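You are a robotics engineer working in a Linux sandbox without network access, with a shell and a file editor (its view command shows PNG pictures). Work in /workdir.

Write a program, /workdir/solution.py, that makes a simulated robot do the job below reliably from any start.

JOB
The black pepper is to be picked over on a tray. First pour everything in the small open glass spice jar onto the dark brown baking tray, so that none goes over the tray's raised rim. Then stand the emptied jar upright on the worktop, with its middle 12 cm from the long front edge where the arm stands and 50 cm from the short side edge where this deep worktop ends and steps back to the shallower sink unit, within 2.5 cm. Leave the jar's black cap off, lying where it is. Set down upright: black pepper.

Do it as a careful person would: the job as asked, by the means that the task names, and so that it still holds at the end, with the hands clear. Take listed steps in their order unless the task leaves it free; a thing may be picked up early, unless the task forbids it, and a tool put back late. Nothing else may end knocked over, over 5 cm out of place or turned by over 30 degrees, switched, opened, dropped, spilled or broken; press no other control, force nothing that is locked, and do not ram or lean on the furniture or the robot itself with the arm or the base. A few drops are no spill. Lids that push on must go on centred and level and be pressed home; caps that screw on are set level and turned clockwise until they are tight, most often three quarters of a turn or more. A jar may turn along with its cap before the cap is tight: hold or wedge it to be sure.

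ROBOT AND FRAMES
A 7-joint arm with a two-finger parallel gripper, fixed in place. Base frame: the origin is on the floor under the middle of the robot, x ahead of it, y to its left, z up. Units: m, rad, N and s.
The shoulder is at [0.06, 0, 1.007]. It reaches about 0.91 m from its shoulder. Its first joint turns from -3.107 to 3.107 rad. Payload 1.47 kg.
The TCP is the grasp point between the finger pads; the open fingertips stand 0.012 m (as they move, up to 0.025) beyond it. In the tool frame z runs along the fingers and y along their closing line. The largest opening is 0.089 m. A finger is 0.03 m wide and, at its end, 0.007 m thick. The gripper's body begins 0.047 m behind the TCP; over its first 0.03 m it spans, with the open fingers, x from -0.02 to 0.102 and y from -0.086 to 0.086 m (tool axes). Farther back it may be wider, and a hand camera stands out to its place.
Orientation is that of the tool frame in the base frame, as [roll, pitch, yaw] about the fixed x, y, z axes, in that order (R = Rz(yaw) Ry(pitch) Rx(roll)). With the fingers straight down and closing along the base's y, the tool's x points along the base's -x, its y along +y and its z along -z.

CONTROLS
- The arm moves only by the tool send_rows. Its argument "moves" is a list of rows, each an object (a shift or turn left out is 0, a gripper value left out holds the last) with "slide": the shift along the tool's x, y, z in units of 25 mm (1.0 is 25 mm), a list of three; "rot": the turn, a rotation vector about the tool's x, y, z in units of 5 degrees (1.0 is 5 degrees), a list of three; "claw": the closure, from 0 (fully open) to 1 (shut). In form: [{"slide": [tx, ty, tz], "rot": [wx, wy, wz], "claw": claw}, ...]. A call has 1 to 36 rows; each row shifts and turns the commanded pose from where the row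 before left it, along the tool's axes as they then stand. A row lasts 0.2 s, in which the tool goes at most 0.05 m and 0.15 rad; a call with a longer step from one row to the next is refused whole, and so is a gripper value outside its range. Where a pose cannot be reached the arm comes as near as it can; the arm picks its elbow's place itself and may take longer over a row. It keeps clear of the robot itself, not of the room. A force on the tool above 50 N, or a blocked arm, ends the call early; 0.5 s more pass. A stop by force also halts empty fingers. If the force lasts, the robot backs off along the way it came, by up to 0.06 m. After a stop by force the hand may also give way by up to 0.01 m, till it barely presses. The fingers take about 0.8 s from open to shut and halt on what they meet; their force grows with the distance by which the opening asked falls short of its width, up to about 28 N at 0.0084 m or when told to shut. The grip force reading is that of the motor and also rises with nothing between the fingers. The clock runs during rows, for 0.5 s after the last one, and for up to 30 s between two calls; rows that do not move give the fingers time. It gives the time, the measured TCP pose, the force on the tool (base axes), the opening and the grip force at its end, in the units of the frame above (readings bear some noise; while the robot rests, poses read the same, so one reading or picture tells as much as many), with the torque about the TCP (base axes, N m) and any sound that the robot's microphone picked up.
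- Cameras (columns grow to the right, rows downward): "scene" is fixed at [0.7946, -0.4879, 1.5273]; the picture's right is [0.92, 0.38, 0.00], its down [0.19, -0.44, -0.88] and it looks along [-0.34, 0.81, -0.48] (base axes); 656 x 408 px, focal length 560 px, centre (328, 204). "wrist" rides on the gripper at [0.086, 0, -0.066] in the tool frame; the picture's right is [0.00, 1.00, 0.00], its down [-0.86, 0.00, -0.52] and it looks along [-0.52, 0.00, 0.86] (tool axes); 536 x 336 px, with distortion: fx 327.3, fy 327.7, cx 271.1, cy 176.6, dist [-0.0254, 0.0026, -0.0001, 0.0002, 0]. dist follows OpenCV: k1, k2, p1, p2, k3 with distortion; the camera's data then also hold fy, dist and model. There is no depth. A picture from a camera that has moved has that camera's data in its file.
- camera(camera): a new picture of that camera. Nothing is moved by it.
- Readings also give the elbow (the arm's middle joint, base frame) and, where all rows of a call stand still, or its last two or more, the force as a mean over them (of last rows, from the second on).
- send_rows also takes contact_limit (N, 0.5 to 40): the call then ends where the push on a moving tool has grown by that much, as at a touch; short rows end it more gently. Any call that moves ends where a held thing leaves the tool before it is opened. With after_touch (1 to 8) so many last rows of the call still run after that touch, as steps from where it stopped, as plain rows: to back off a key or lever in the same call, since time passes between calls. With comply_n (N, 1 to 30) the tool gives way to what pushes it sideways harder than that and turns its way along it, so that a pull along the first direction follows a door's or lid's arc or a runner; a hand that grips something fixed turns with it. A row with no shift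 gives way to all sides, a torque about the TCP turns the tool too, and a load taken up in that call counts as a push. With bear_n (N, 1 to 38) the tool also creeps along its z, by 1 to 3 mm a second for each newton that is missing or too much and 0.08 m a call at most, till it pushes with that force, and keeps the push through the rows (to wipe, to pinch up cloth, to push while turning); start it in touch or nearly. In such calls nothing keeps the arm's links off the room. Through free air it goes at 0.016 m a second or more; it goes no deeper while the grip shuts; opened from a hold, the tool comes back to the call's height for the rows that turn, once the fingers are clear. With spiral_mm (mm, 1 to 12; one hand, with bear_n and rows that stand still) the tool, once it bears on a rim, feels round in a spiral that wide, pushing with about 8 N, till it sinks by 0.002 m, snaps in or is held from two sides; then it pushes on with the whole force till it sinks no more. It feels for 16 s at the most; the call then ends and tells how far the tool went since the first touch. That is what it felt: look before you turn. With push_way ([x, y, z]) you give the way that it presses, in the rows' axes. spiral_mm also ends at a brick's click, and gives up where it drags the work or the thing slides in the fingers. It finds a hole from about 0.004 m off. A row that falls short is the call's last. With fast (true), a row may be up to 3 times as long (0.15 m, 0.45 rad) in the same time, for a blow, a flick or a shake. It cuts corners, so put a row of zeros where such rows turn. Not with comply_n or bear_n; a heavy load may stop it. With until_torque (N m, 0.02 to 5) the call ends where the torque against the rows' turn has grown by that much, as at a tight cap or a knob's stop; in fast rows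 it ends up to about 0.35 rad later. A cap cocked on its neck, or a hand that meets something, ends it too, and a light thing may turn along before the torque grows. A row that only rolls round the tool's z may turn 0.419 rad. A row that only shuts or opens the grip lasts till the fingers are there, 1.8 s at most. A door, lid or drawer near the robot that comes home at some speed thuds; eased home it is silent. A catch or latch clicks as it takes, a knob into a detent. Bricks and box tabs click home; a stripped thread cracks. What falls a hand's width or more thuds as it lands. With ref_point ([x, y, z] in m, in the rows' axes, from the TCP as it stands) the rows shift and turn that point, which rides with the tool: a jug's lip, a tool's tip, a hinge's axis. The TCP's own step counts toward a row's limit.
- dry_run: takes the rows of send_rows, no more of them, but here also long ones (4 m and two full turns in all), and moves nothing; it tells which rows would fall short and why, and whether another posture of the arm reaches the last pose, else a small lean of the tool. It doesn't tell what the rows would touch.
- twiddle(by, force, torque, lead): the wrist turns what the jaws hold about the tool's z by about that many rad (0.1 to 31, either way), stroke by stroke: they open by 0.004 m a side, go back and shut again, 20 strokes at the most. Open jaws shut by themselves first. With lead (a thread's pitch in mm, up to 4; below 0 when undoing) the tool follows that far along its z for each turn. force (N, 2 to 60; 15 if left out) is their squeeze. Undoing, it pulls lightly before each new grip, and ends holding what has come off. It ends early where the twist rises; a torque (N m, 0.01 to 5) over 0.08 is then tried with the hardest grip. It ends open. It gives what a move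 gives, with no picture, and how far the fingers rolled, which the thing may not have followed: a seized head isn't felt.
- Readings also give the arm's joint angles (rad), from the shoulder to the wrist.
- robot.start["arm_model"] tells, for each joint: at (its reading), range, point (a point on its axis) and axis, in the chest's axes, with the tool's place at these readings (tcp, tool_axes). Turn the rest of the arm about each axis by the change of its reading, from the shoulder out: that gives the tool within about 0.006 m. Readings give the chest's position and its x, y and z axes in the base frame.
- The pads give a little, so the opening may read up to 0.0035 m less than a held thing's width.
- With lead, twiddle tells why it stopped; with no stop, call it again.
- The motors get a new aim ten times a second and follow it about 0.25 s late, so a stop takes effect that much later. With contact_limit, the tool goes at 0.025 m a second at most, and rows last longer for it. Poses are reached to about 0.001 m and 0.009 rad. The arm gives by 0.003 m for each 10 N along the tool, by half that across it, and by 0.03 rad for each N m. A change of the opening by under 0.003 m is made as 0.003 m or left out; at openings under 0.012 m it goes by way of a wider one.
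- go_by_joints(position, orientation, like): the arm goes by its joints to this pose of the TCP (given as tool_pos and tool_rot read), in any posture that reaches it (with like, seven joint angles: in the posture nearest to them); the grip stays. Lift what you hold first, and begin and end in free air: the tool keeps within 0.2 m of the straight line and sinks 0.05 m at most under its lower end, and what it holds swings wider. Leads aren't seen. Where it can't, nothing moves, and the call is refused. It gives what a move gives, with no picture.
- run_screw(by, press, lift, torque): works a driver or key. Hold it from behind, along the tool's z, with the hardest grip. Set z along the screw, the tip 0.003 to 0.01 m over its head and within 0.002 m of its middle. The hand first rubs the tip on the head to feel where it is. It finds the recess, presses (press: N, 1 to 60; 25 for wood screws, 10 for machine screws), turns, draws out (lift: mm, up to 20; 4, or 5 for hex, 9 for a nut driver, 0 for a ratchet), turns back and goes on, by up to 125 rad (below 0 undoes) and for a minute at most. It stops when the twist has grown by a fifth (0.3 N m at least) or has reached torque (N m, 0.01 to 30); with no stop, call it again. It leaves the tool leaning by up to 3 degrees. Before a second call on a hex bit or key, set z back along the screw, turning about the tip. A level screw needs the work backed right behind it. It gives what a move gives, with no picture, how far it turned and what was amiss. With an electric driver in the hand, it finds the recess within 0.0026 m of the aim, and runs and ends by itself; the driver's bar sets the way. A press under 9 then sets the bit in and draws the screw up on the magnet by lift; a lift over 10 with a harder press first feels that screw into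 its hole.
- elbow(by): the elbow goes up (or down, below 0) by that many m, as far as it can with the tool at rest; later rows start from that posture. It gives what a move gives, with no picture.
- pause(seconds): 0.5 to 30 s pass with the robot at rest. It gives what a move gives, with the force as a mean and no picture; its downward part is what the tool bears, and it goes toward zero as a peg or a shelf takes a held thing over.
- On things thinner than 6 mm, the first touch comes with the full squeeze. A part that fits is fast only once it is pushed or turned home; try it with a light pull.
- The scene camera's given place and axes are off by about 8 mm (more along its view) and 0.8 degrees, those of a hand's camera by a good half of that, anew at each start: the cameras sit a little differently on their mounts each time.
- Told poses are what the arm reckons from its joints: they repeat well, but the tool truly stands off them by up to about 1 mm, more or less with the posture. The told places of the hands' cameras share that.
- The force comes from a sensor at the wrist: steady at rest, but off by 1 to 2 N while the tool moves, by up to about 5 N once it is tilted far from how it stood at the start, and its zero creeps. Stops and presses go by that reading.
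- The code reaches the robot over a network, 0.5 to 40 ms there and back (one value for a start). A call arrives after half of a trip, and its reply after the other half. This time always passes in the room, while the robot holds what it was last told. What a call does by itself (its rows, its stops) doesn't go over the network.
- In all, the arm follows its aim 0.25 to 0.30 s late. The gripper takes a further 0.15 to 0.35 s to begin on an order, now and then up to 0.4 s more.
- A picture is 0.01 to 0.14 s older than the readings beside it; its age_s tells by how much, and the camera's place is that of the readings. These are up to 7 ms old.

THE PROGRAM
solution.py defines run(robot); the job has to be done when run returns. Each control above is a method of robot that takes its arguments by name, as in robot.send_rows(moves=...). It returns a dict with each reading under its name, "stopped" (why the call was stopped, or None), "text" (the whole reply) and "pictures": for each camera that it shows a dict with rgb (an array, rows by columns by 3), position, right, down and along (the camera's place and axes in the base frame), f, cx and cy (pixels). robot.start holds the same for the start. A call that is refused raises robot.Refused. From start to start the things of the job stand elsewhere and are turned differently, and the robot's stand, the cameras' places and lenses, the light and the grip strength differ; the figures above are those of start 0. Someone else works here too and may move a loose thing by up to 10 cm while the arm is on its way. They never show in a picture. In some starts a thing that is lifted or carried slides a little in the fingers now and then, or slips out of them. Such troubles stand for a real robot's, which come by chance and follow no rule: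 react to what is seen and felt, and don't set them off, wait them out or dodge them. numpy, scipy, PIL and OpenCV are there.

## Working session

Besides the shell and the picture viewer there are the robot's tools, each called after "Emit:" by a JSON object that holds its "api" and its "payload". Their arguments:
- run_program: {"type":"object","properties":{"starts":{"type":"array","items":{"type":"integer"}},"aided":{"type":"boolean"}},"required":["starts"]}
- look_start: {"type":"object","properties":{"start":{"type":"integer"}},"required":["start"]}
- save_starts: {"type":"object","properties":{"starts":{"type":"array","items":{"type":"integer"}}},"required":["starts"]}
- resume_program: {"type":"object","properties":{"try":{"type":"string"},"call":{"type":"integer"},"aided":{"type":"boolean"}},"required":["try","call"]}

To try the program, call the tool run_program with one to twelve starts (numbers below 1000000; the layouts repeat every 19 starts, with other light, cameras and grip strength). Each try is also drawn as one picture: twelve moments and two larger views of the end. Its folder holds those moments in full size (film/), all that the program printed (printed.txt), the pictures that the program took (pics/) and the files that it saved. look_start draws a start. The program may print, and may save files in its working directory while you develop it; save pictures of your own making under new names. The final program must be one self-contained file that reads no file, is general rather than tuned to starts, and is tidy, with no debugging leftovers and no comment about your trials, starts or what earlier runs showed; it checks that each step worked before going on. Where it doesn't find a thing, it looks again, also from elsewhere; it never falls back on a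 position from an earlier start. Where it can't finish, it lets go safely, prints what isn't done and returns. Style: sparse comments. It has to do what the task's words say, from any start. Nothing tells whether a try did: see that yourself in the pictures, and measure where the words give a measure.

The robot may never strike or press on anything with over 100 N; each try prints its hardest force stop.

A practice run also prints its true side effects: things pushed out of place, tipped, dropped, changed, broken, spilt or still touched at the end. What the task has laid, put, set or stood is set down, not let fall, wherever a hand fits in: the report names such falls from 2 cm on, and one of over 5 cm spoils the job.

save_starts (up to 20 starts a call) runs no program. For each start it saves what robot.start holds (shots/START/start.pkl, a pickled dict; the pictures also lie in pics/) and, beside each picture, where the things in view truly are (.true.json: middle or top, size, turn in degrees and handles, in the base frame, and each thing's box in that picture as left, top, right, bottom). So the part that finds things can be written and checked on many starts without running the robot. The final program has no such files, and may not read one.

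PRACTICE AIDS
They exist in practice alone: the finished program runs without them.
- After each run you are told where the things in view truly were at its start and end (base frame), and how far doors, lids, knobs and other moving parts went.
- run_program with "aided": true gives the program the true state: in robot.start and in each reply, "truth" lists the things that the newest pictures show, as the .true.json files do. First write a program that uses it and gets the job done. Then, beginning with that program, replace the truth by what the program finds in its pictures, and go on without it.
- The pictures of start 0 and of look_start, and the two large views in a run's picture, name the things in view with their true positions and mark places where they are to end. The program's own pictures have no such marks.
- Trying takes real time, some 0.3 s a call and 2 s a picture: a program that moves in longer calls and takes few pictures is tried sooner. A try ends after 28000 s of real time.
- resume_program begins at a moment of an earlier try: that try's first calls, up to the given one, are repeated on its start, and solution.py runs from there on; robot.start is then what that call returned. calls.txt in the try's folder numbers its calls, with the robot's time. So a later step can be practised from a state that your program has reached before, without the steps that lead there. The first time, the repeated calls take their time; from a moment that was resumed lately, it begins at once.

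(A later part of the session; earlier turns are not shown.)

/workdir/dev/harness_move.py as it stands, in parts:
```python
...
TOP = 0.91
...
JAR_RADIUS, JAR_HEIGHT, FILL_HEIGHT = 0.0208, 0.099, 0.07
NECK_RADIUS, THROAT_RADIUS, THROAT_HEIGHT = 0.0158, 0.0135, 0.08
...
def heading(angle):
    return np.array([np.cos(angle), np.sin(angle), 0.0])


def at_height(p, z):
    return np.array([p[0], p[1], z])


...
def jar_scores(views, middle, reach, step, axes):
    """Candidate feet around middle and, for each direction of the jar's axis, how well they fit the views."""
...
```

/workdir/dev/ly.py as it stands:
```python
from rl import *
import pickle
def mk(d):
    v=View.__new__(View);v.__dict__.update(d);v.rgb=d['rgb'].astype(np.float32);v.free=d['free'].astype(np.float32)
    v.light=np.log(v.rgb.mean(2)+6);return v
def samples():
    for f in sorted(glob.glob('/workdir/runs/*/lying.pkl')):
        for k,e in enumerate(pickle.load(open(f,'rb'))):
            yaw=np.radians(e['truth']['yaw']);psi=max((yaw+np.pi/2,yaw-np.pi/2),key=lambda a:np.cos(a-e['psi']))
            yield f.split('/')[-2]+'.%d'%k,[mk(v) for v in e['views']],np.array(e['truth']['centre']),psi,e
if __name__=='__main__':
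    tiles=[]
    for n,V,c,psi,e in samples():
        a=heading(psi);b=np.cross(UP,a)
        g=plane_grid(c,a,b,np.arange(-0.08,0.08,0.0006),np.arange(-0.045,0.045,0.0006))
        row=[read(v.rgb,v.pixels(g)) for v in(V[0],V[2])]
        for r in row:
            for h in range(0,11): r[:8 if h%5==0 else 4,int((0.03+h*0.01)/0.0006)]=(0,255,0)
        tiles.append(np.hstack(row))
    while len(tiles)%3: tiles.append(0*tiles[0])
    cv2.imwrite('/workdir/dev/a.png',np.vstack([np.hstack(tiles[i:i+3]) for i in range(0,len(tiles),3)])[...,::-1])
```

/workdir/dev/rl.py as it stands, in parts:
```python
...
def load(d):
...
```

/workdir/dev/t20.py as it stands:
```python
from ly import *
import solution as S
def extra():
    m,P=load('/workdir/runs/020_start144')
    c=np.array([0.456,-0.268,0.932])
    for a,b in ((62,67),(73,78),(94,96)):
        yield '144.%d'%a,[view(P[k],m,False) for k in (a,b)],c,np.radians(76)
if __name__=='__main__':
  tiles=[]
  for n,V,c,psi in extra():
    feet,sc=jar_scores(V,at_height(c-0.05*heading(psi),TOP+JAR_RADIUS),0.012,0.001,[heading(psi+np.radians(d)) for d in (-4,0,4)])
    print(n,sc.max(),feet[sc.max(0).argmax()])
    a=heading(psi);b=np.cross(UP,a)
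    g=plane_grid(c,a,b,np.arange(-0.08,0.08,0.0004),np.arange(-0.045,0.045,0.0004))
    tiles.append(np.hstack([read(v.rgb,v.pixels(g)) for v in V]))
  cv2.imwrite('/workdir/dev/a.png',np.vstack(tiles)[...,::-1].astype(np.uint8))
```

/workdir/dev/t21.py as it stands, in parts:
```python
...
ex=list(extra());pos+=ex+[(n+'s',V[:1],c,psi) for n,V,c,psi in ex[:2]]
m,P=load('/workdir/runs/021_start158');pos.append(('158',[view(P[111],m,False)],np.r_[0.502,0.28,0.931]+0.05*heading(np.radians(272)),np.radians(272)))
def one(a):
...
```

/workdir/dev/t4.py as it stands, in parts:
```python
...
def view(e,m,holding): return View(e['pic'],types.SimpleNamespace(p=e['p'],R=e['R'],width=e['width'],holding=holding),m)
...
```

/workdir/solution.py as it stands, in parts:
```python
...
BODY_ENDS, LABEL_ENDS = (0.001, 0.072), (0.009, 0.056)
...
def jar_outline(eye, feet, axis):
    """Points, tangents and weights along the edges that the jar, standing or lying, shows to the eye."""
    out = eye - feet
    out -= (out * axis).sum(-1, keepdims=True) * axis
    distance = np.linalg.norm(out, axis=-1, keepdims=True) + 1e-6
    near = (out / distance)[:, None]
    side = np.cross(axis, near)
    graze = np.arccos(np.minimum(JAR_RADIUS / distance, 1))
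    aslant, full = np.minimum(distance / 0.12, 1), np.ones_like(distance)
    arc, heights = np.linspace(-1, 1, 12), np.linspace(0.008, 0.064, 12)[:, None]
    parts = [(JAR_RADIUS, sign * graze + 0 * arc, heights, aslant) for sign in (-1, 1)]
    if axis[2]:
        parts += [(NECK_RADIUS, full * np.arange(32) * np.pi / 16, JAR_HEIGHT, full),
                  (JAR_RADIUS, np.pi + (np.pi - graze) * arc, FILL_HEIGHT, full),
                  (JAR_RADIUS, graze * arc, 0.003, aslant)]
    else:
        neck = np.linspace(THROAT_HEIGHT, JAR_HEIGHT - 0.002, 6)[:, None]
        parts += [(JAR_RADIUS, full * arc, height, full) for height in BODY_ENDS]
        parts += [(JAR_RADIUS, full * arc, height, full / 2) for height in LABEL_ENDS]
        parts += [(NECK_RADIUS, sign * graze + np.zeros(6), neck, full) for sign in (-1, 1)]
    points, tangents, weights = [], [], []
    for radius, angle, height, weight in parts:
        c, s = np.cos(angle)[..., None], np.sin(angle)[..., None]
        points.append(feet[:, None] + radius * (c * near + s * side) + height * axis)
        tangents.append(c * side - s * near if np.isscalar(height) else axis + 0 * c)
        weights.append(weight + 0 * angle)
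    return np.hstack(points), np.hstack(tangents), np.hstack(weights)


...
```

View /workdir/dev/a.png

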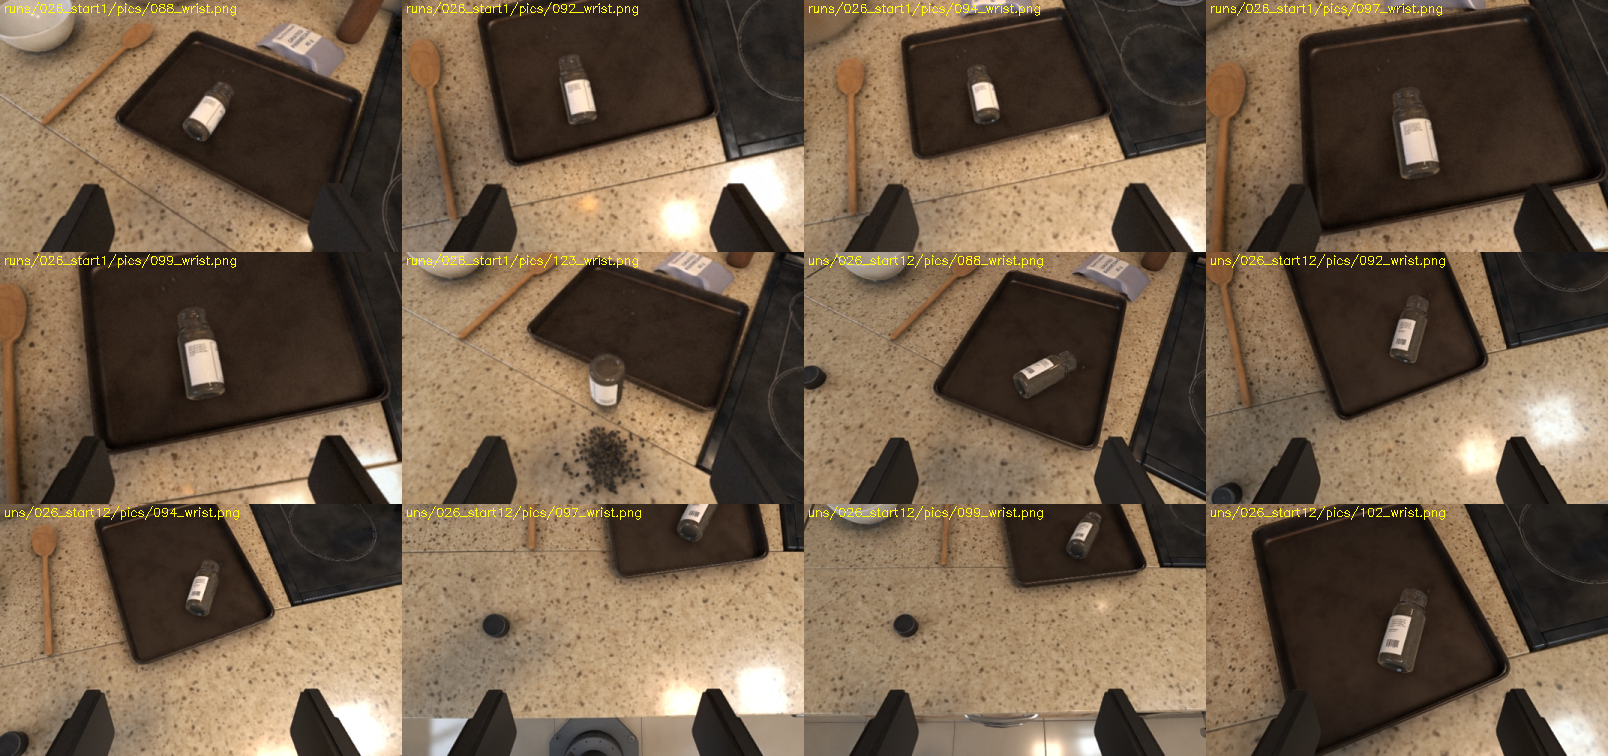

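```bash
cd /workdir/dev; cat > t23.py <<'E'
from t20 import *
import inspect
from multiprocessing import Pool
src=inspect.getsource(S.jar_outline)
def setv(wl,rings,wr):
    t=src.replace("full / 2) for height in LABEL_ENDS]","full*%f) for height in LABEL_ENDS]+[(NECK_RADIUS, full*arc, h, full*%f) for h in %r]"%(wl,wr,rings))
    exec(t,S.__dict__)
pos=[]
for n,V,c,psi,e in samples(): pos+=[(n,V[:2],c,psi),(n+'c',V[2:],c,psi)]
ex=list(extra());pos+=ex[:2]+[(n+'s',V[:1],c,psi) for n,V,c,psi in ex[:2]]
m,P=load('/workdir/runs/021_start158');pos.append(('158',[view(P[111],m,False)],np.r_[0.502,0.28,0.931]+0.05*heading(np.radians(272)),np.radians(272)))
m,P=load('/workdir/runs/026_start1')
for ks in ((92,94),(97,),(99,),(92,94,97)): pos.append(('r1%s'%(ks,),[view(P[k],m,False) for k in ks],np.r_[0.154,0.695,0.936],np.radians(92)))
m,P=load('/workdir/runs/026_start12')
for ks in ((92,94),(102,),(92,94,102)): pos.append(('r12%s'%(ks,),[view(P[k],m,False) for k in ks],np.r_[0.674,0.377,0.936],np.radians(17)))
def one(a):
    par,i=a;setv(*par);n,V,c,psi=pos[i];c=at_height(c,max(c[2],TOP+JAR_RADIUS))
    out=[]
    for p,mid in ((psi,c-0.05*heading(psi)),(psi+np.pi,c+0.018*heading(psi))):
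        feet,sc=S.jar_scores(V,mid,0.018,0.001,[heading(p+np.radians(d)) for d in range(-6,7,3)])
        out.append(sc.max())
    return out
if __name__=='__main__':
  for par in ((1,(),1),(.5,(),1),(.5,(0.097,),1),(.5,(0.081,0.097),.7),(.7,(0.078,0.084,0.09,0.097),.5)):
    R=np.array(Pool(2).map(one,[(par,i) for i in range(len(pos))]))
    d=R[:,0]-R[:,1];o=np.argsort(d)[:5]
    print(par,'min true',np.sort(R[:,0])[:4].round(2),'margins',[(pos[i][0],round(d[i],2)) for i in o],'median',np.median(d).round(2))
    print('   ',R[-7:].round(2).tolist())
E
time python t23.py | sed 's/np.float64//g'
```

```text
(1, (), 1) min true [0.34 0.35 0.36 0.37] margins [('r1(99,)', (-0.1)), ('r1(97,)', (-0.09)), ('r12(102,)', (-0.02)), ('144.62s', (0.02)), ('144.73s', (0.03))] median 0.15
    [[0.52, 0.48], [0.36, 0.45], [0.37, 0.47], [0.5, 0.46], [0.44, 0.34], [0.37, 0.39], [0.43, 0.35]]
(0.5, (), 1) min true [0.39 0.43 0.44 0.44] margins [('r12(102,)', (-0.02)), ('r1(99,)', (0.0)), ('144.73s', (0.0)), ('144.62s', (0.01)), ('r1(97,)', (0.02))] median 0.11
    [[0.52, 0.44], [0.44, 0.42], [0.45, 0.45], [0.49, 0.43], [0.46, 0.35], [0.39, 0.41], [0.45, 0.35]]
(0.5, (0.097,), 1) min true [0.35 0.37 0.37 0.4 ] margins [('r1(99,)', (-0.08)), ('r1(97,)', (-0.03)), ('144.62s', (-0.0)), ('144.73s', (0.02)), ('r12(102,)', (0.02))] median 0.11
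    [[0.56, 0.42], [0.41, 0.44], [0.4, 0.48], [0.53, 0.42], [0.5, 0.31], [0.37, 0.35], [0.49, 0.31]]
(0.5, (0.081, 0.097), 0.7) min true [0.35 0.35 0.36 0.38] margins [('r1(99,)', (-0.07)), ('r12(102,)', (-0.03)), ('r1(97,)', (-0.01)), ('144.62s', (0.01)), ('144.73s', (0.04))] median 0.11
    [[0.49, 0.39], [0.38, 0.39], [0.36, 0.43], [0.47, 0.39], [0.44, 0.32], [0.35, 0.38], [0.43, 0.33]]
(0.7, (0.078, 0.084, 0.09, 0.097), 0.5) min true [0.27 0.29 0.32 0.32] margins [('r1(99,)', (-0.06)), ('r1(97,)', (-0.05)), ('144.62s', (-0.02)), ('r12(102,)', (-0.01)), ('144.73s', (-0.01))] median 0.08
    [[0.44, 0.38], [0.33, 0.37], [0.32, 0.38], [0.42, 0.37], [0.4, 0.32], [0.32, 0.33], [0.39, 0.31]]
real	0m34.516s
user	0m49.610s
sys	0m10.189s
```

```bash
cd /workdir; ls; wc -l solution.py; cmp solution.py dev/sol_v8.py; cat solution.py | sed -n 1,420p
```

```text
dev
pics
runs
shots
solution.py
start0
921 solution.py
"""Pour the pepper jar out on the baking tray, then stand it at the measured spot on the worktop."""
from contextlib import suppress
from itertools import combinations

import cv2
import numpy as np
from scipy.spatial.transform import Rotation

X, Y, UP = np.eye(3)

TOP = 0.91
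FROM_FRONT, FROM_SIDE = 0.12, 0.50
TRAY_SIZE, TRAY_RIM, TRAY_FLOOR = np.array([0.25, 0.33]), 0.024, 0.005
JAR_RADIUS, JAR_HEIGHT, FILL_HEIGHT = 0.0208, 0.099, 0.07
NECK_RADIUS, THROAT_RADIUS, THROAT_HEIGHT = 0.0158, 0.0135, 0.08
BODY_ENDS, LABEL_ENDS = (0.001, 0.072), (0.009, 0.056)
BODY_WIDTHS, NECK_WIDTH = (0.039, 0.046), 0.026

GRIP_HEIGHT = 0.049
GRIP_DIP, RAISING_DIP = np.radians(27), np.radians(16)
CLEARANCE = TRAY_RIM + 0.01
LOOSE_HANG = 0.068  # any lower, the pads have too little of the jar's body
JAR_FOUND, JAR_SURE, TRAY_FOUND = 0.42, 0.5, 0.6

CAMERA_AT = np.array([0.086, 0.0, -0.066])
CAMERA_AXES = Rotation.from_matrix([[0, 1, 0], [-0.856, 0, -0.517], [-0.517, 0, 0.856]]).as_matrix()
MAST_AZIMUTH = np.radians(100)  # farther left, a raised wrist meets the robot's own mast
HAND_CORNERS = np.array([(x, y, z) for x, half, zs in [
    (0.112, 0.017, (-0.05, -0.09)), (-0.06, 0.022, (-0.07, -0.12)),
    (0.012, 0.078, (-0.03, -0.075)), (-0.012, 0.078, (-0.03, -0.075)),
    (0.015, 0.035, (0.025,)), (-0.015, 0.035, (0.025,)),
    (0.045, 0.045, (-0.15, -0.25)), (-0.045, 0.045, (-0.15, -0.25))] for y in (-half, half) for z in zs])


class Stuck(Exception):
    """The job cannot go on."""


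class Mishap(Exception):
    """A step went wrong and can be tried anew."""


class Blocked(Mishap):
    """A move was stopped or fell short."""


class Slipped(Mishap):
    """The jar has slid too far in the fingers, or out of them."""


class TrayLost(Mishap):
    """The tray has to be looked for anew."""


# Geometry

def turn(axis, angle):
    return Rotation.from_rotvec(np.asarray(axis) * angle).as_matrix()


def rotvec(R):
    return Rotation.from_matrix(R).as_rotvec()


def unit(a):
    return a / np.linalg.norm(a)


def wrap(angle):
    return (angle + np.pi) % (2 * np.pi) - np.pi


def heading(angle):
    return np.array([np.cos(angle), np.sin(angle), 0.0])


def at_height(p, z):
    return np.array([p[0], p[1], z])


def apart(a, b):
    return np.hypot(a[0] - b[0], a[1] - b[1])


def hand_axes(azimuth, dip):
    """Tool axes with the fingers toward azimuth, dip below level, and the camera on top."""
    z = np.cos(dip) * heading(azimuth) - np.sin(dip) * UP
    x = np.sin(dip) * heading(azimuth) + np.cos(dip) * UP
    return np.column_stack([x, np.cross(z, x), z])


def plane_grid(origin, a, b, along_a, along_b):
    return origin + along_a[None, :, None] * a + along_b[:, None, None] * b


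# Arm

class Chain:
    def __init__(self, start):
        model = start["arm_model"]
        origin, chest = np.array(start["chest position"]), np.array(start["chest axes"]).T
        self.at = np.array(model["at"])
        self.low, self.high = np.array(model["range"]).T
        self.points = np.array(model["point"]) @ chest.T + origin
        self.axes = np.array([unit(chest @ axis) for axis in model["axis"]])
        self.tcp = chest @ np.array(model["tcp"]) + origin
        self.R = Rotation.from_matrix(chest @ np.array(model["tool_axes"]).T).as_matrix()

    def forward(self, q):
        R, t = np.eye(3), np.zeros(3)
        points, axes = np.zeros((7, 3)), np.zeros((7, 3))
        for i in range(7):
            points[i], axes[i] = R @ self.points[i] + t, R @ self.axes[i]
            R = R @ turn(self.axes[i], q[i] - self.at[i])
            t = points[i] - R @ self.points[i]
        return R @ self.tcp + t, R @ self.R, points, axes

    def solve(self, p, R, q):
        """Joint angles near q that come closest to the pose."""
        q = np.array(q, float)
        for _ in range(60):
            P, A, points, axes = self.forward(q)
            error = np.r_[p - P, 0.3 * rotvec(R @ A.T)]
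            if np.linalg.norm(error) < 5e-4:
                break
            J = np.vstack([np.cross(axes, P - points).T, 0.3 * axes.T])
            dq = J.T @ np.linalg.solve(J @ J.T + 1e-4 * np.eye(6), error)
            q = np.clip(q + dq * min(1.0, 0.4 / np.abs(dq).max()), self.low + 0.03, self.high - 0.03)
        return q


class Arm:
    def __init__(self, robot):
        self.robot = robot
        self.chain = Chain(robot.start)
        self.shoulder = at_height(self.chain.points[1], TOP)
        self.holding = False
        self.note(robot.start)

    def note(self, reply):
        self.p = np.array(reply["tool_pos"])
        self.R = Rotation.from_euler("xyz", reply["tool_rot"]).as_matrix()
        self.q = np.array(reply["joint angles"])
        self.width = reply["width"]
        stopped = reply.get("stopped")
        if self.holding and (self.width < NECK_WIDTH or "left the tool" in (stopped or "")):
            self.holding = False
            raise Slipped("the jar slipped out of the fingers")
        return stopped

    def azimuth(self, p):
        return np.arctan2(p[1] - self.shoulder[1], p[0] - self.shoulder[0])

    def rows(self, poses):
        p, R, rows = self.p, self.R, []
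        for P, A in poses:
            rows.append({"slide": (R.T @ (P - p) / 0.025).tolist(), "rot": (np.degrees(rotvec(R.T @ A)) / 5).tolist()})
            p, R = P, A
        return rows

    def line(self, p, R, step, swing=0.1):
        spin = rotvec(R @ self.R.T)
        n = int(max(np.linalg.norm(p - self.p) / step, np.linalg.norm(spin) / swing)) + 1
        return [(self.p + (p - self.p) * k / n, turn(spin, k / n) @ self.R) for k in range(1, n + 1)]

    def follow(self, poses, **options):
        for i in range(0, len(poses), 36):
            part = poses[i:i + 36]
            stopped = self.note(self.robot.send_rows(moves=self.rows(part), **options))
            p, R = part[-1]
            if stopped or np.linalg.norm(p - self.p) > 0.008 or np.linalg.norm(rotvec(R @ self.R.T)) > 0.06:
                raise Blocked(stopped or "the arm fell short")

    def move(self, p, R=None, step=0.03, **options):
        self.follow(self.line(p, self.R if R is None else R, step), **options)

    def touch_down(self, z):
        """Sink toward height z until something bears the load; tell whether it did."""
        rows = self.rows(self.line(at_height(self.p, z), self.R, 0.004))
        return bool(self.note(self.robot.send_rows(moves=rows[:36], contact_limit=3)))

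    def go(self, p, R, posture):
        """Reach the pose in about this posture, in several legs if it can't be done in one."""
        goal = self.chain.solve(p, R, posture)
        for legs in (1, 2, 4):
            try:
                for left in range(legs, 0, -1):
                    q = self.q + (goal - self.q) / left
                    P, A = self.p + (p - self.p) / left, self.chain.forward(q)[1] if left > 1 else R
                    stopped = self.note(self.robot.go_by_joints(
                        position=P.tolist(), orientation=Rotation.from_matrix(A).as_euler("xyz").tolist(),
                        like=self.chain.solve(P, A, q).tolist()))
                    if stopped:
                        raise Blocked(stopped)
                return
            except self.robot.Refused:
                continue
        self.move(p, R)

    def shut(self):
        self.note(self.robot.send_rows(moves=[{"claw": 1.0}]))
        self.holding = BODY_WIDTHS[0] < self.width < BODY_WIDTHS[1]

    def open(self):
        self.holding = False
        self.note(self.robot.send_rows(moves=[{"claw": 0.0}]))

    def wait(self, seconds):
        self.note(self.robot.pause(seconds=seconds))


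# Pictures

def blur(image, sigma):
    return cv2.GaussianBlur(image, (0, 0), sigma)


class View:
    """A wrist picture with its camera model; the fingers and a held jar are masked out."""

    def __init__(self, picture, arm, mount):
        self.rgb = np.asarray(picture["rgb"], np.float32)
        self.at = np.array(picture["position"], float)
        self.axes = np.array([picture["right"], picture["down"], picture["along"]], float)
        self.f = np.array([picture["f"], picture.get("fy", picture["f"])])
        self.centre = np.array([picture["cx"], picture["cy"]])
        self.k1, self.k2 = picture.get("dist", (0.0, 0.0))[:2]
        self.light = np.log(self.rgb.mean(2) + 6)
        self.speckle = np.clip(blur(self.light, 0.8) - blur(self.light, 2.5), -0.12, 0.12)
        self.free = np.ones(self.light.shape, np.float32)
        self.correct(mount)
        tip = 0.029 - 0.15 * arm.width
        for side in (-1, 1):
            self.hide([arm.p + arm.R @ (x, side * (arm.width / 2 + y), z) for x in (-0.018, 0.018)
                       for y, z in ((-0.004, tip), (0.012, tip), (-0.004, -0.03), (0.03, -0.03))])
        if arm.holding:
            self.hide([arm.p + z * UP + r * heading(a) for z, r in ((0.052, 0.019), (0.02, 0.023), (-0.05, 0.023))
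                       for a in np.arange(0, 6.2, 0.4)])

    def correct(self, mount):
        self.at = self.at + mount[:3] @ self.axes
        self.axes = self.axes @ turn(mount[3:] @ self.axes, 1).T

    def hide(self, points):
        corners = self.pixels(points)
        cv2.fillConvexPoly(self.free, cv2.convexHull(corners[corners[:, 0] > -1e4].astype(np.int32)), 0)

    def pixels(self, points):
        local = (np.asarray(points) - self.at) @ self.axes.T
        depth = local[..., 2:]
        n = local[..., :2] / np.maximum(depth, 1e-3)
        r2 = np.minimum((n * n).sum(-1, keepdims=True), 4.0)
        px = n * (1 + self.k1 * r2 + self.k2 * r2 * r2) * self.f + self.centre
        return np.where(depth > 1e-3, px, -1e4).astype(np.float32)

    def drift(self, point):
        """How a point found on a level plane moves with a shift and a turn of the camera."""
        ray = point - self.at
        flatten = (np.eye(3) - np.outer(ray, UP) / ray[2])[:2]
        return flatten @ np.vstack([self.axes, np.cross(self.axes, ray)]).T

    def sees(self, px):
        return read(self.free, px) > 0.99


def read(image, px):
    n = px.size // 2
    padded = np.zeros((n // 1024 + 1, 1024, 2), np.float32)
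    padded.reshape(-1, 2)[:n] = px.reshape(-1, 2)
    values = cv2.remap(image, padded, None, cv2.INTER_LINEAR, borderMode=cv2.BORDER_CONSTANT)
    return values.reshape((-1,) + image.shape[2:])[:n].reshape(px.shape[:-1] + image.shape[2:])


def patch_shift(patch, surround):
    """Where the patch lies in its surround, in cells from the middle, or None."""
    match = cv2.matchTemplate(surround, patch, cv2.TM_CCOEFF_NORMED)
    y, x = np.unravel_index(match.argmax(), match.shape)
    if match[y, x] < 0.5 or min(x, y) == 0 or max(x, y) == len(match) - 1:
        return None
    before, after = match[[y, y - 1], [x - 1, x]], match[[y, y + 1], [x + 1, x]]
    bend = 2 * match[y, x] - before - after
    if bend.min() < 0.04:
        return None
    return np.array([x, y]) - len(match) // 2 + (after - before) / (2 * bend)


def mount_error(views, middle):
    """The camera's shift and turn on its mount that make the worktop's speckles coincide in all views."""
    step, half, wide = 0.0015, 24, 36
    span = np.arange(-0.6, 0.6, step)
    grid = plane_grid(middle, X, Y, span, span)
    textures, whole = [], []
    for view in views:
        px = view.pixels(grid)
        textures.append(read(view.speckle, px))
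        whole.append(cv2.erode(view.sees(px).astype(np.uint8), np.ones((2 * wide, 2 * wide))))
    drifts, shifts = [], []
    cells = range(wide, len(span) - wide, 2 * half)
    for r in cells:
        for c in cells:
            for i, j in combinations([k for k in range(len(views)) if whole[k][r, c]], 2):
                shift = patch_shift(textures[i][r - half:r + half, c - half:c + half],
                                    textures[j][r - wide:r + wide, c - wide:c + wide])
                if shift is not None:
                    drifts.append(views[i].drift(grid[r, c]) - views[j].drift(grid[r, c]))
                    shifts.append(step * shift)
    error = np.zeros(6)
    if len(shifts) > 20:
        A, b = np.vstack(drifts), np.concatenate(shifts)
        prior, weight = np.diag([1.0] * 3 + [0.25] * 3), np.ones(len(b))
        for _ in range(8):
            error = np.linalg.solve((A.T * weight) @ A + prior, (A.T * weight) @ b)
            weight = 1 / (1 + ((A @ error - b) / 0.0015) ** 2)
    return error


# Worktop

def stone_points(pair):
    """Rows of x, y and how surely (0 to 1) both views show the same speckled stone there, at worktop height."""
    along = pair[0].axes[2]
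    span = np.arange(-0.45, 0.45, 0.002)
    grid = plane_grid(pair[0].at + along * (TOP - pair[0].at[2]) / along[2], X, Y, span, span)
    seen, gradients = True, []
    for view in pair:
        px = view.pixels(grid)
        seen = seen & view.sees(px) & (read(blur(view.rgb.min(2), 2), px) < 235)
        gradients.append(np.gradient(read(view.speckle, px)))
    (ay, ax), (by, bx) = gradients
    xx, yy, xy, energy = [blur(seen * product, 3) for product in (
        ax * bx, ay * by, (ax * by + ay * bx) / 2, (ax * ax + ay * ay + bx * bx + by * by) / 4)]
    weakest = (xx + yy) / 2 - np.hypot((xx - yy) / 2, xy)
    return np.column_stack([grid[seen][:, :2], np.clip(weakest / (energy + 4e-6), 0, 1)[seen]])[::3]


def stone_border(points, angles, low, high):
    """The line with stone just beyond it and none before it, as its normal's angle and its offset, or None."""
    band = 50
    offsets = np.arange(low - 0.001 * band, high + 0.001 * band, 0.001)
    evidence, stone = np.clip(points[:, 2] - 0.25, -0.2, 0.2), points[:, 2] > 0.45
    line, best = None, 100
    for angle in angles:
        index = np.searchsorted(offsets, points[:, :2] @ heading(angle)[:2])
        gain, stray = [np.cumsum(np.bincount(index, w, len(offsets) + 1))[:-1] for w in (evidence, stone)]
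        beyond, before = gain[2 * band:] - gain[band:-band], gain[:-2 * band] - gain[band:-band]
        score = np.where(np.minimum(beyond, before) > 10, beyond + before - 0.2 * stray[:-2 * band], 0)
        if score.max() > best:
            line, best = (angle, offsets[band + score.argmax()]), score.max()
    return line


def edge_offset(views, origin, along, inward, start, end):
    """How far inward of the given line the worktop ends: the innermost clear edge in the pictures."""
    across = np.arange(-0.026, 0.0101, 0.0005)
    grid = plane_grid(origin, along, inward, np.arange(start, end, 0.002), across)
    total = 1e-3 * (1 - np.abs(across + 0.008))
    for view in views:
        if (view.at - origin) @ inward > -0.02:
            px = view.pixels(grid)
            for image in (view.light, 2 * warmth(view)):
                slope = np.clip(np.gradient(read(blur(image, 0.7), px), axis=0), -0.03, 0.03)
                total += np.abs(cv2.blur(slope * view.sees(px).all(0), (25, 1))).sum(1)
    total = blur(total, 2)
    peaks = (total >= cv2.dilate(total, np.ones((3, 1)))) & (total > 0.6 * total.max())
    return across[peaks.ravel()][-1]


# Tray

def warmth(view):
    return np.log((blur(view.rgb[..., 0], 1) + 1) / (blur(view.rgb[..., 2], 1) + 1))


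def brown_plan(view, middle, span):
    """A plan at rim height: 1 where it is dark brown, 0 where it is dark grey or unseen, -2 where it is light."""
    light, warm, free = blur(view.light, 1), warmth(view), view.free > 0
    bright = np.percentile(light[free], 92)
    hue = np.median(warm[free & (light > bright - 0.5)])
    dark = np.clip((bright - light - 0.55) / 0.3, 0, 1).astype(np.float32)
    core = cv2.erode(dark, np.ones((5, 5)))
    brown = np.clip((blur(core * (warm - hue + 0.08), 3) / (blur(core, 3) + 0.01)) / 0.12, 0, 1)
    px = view.pixels(plane_grid(at_height(middle, TOP + TRAY_RIM), X, Y, span, span))
    return np.stack([read(dark * brown - 2 * (1 - dark), px), np.ones(px.shape[:2])], -1) * view.sees(px)[..., None]


class Tray:
    """The tray's outline fitted to views, within reach of middle and turned by one of yaws."""

    def __init__(self, views, middle, reach, yaws, pull=0.0):
        step, best = 0.003, -np.inf
        n = int((reach + 0.21) / step)
        span = step * np.arange(-n, n + 1)
        plan = sum(brown_plan(view, middle, span) for view in views)
        plan /= np.maximum(plan[..., 1:], 1)
        size = tuple(2 * (TRAY_SIZE / step / 2).astype(int) + 1)
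        distance = np.hypot(*np.meshgrid(span, span))
        for yaw in yaws:
            turned = cv2.warpAffine(plan, cv2.getRotationMatrix2D((n, n), np.degrees(yaw), 1), distance.shape)
            cover, seen = cv2.split(cv2.blur(turned, size))
            score = np.where(distance < reach, cover - pull * (distance + 0.1 * abs(yaw - np.mean(yaws))), -np.inf)
            row, column = np.unravel_index(score.argmax(), score.shape)
            if score[row, column] > best:
                best, self.yaw = score[row, column], yaw
                self.centre = at_height(middle, TOP) + turn(UP, yaw) @ (span[column], span[row], 0)
                self.seen = seen[row, column]
                self.fit = cover[row, column] / max(self.seen, 1e-3)

    def refit(self, views):
        return Tray(views, self.centre, 0.15, self.yaw + np.radians(np.arange(-24, 25, 2)), pull=0.15)

    def margin(self, p):
        """How far p lies inside the rim."""
        local = turn(UP, -self.yaw) @ (p - self.centre)
        return (TRAY_SIZE / 2 - np.abs(local[:2])).min()


def graininess(view, spot):
    span = np.arange(-0.04, 0.04, 0.001)
    px = view.pixels(plane_grid(at_height(spot, TOP + TRAY_FLOOR), X, Y, span, span))
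    detail = np.abs(read(blur(view.light, 1.3) - blur(view.light, 3.5), px))
```

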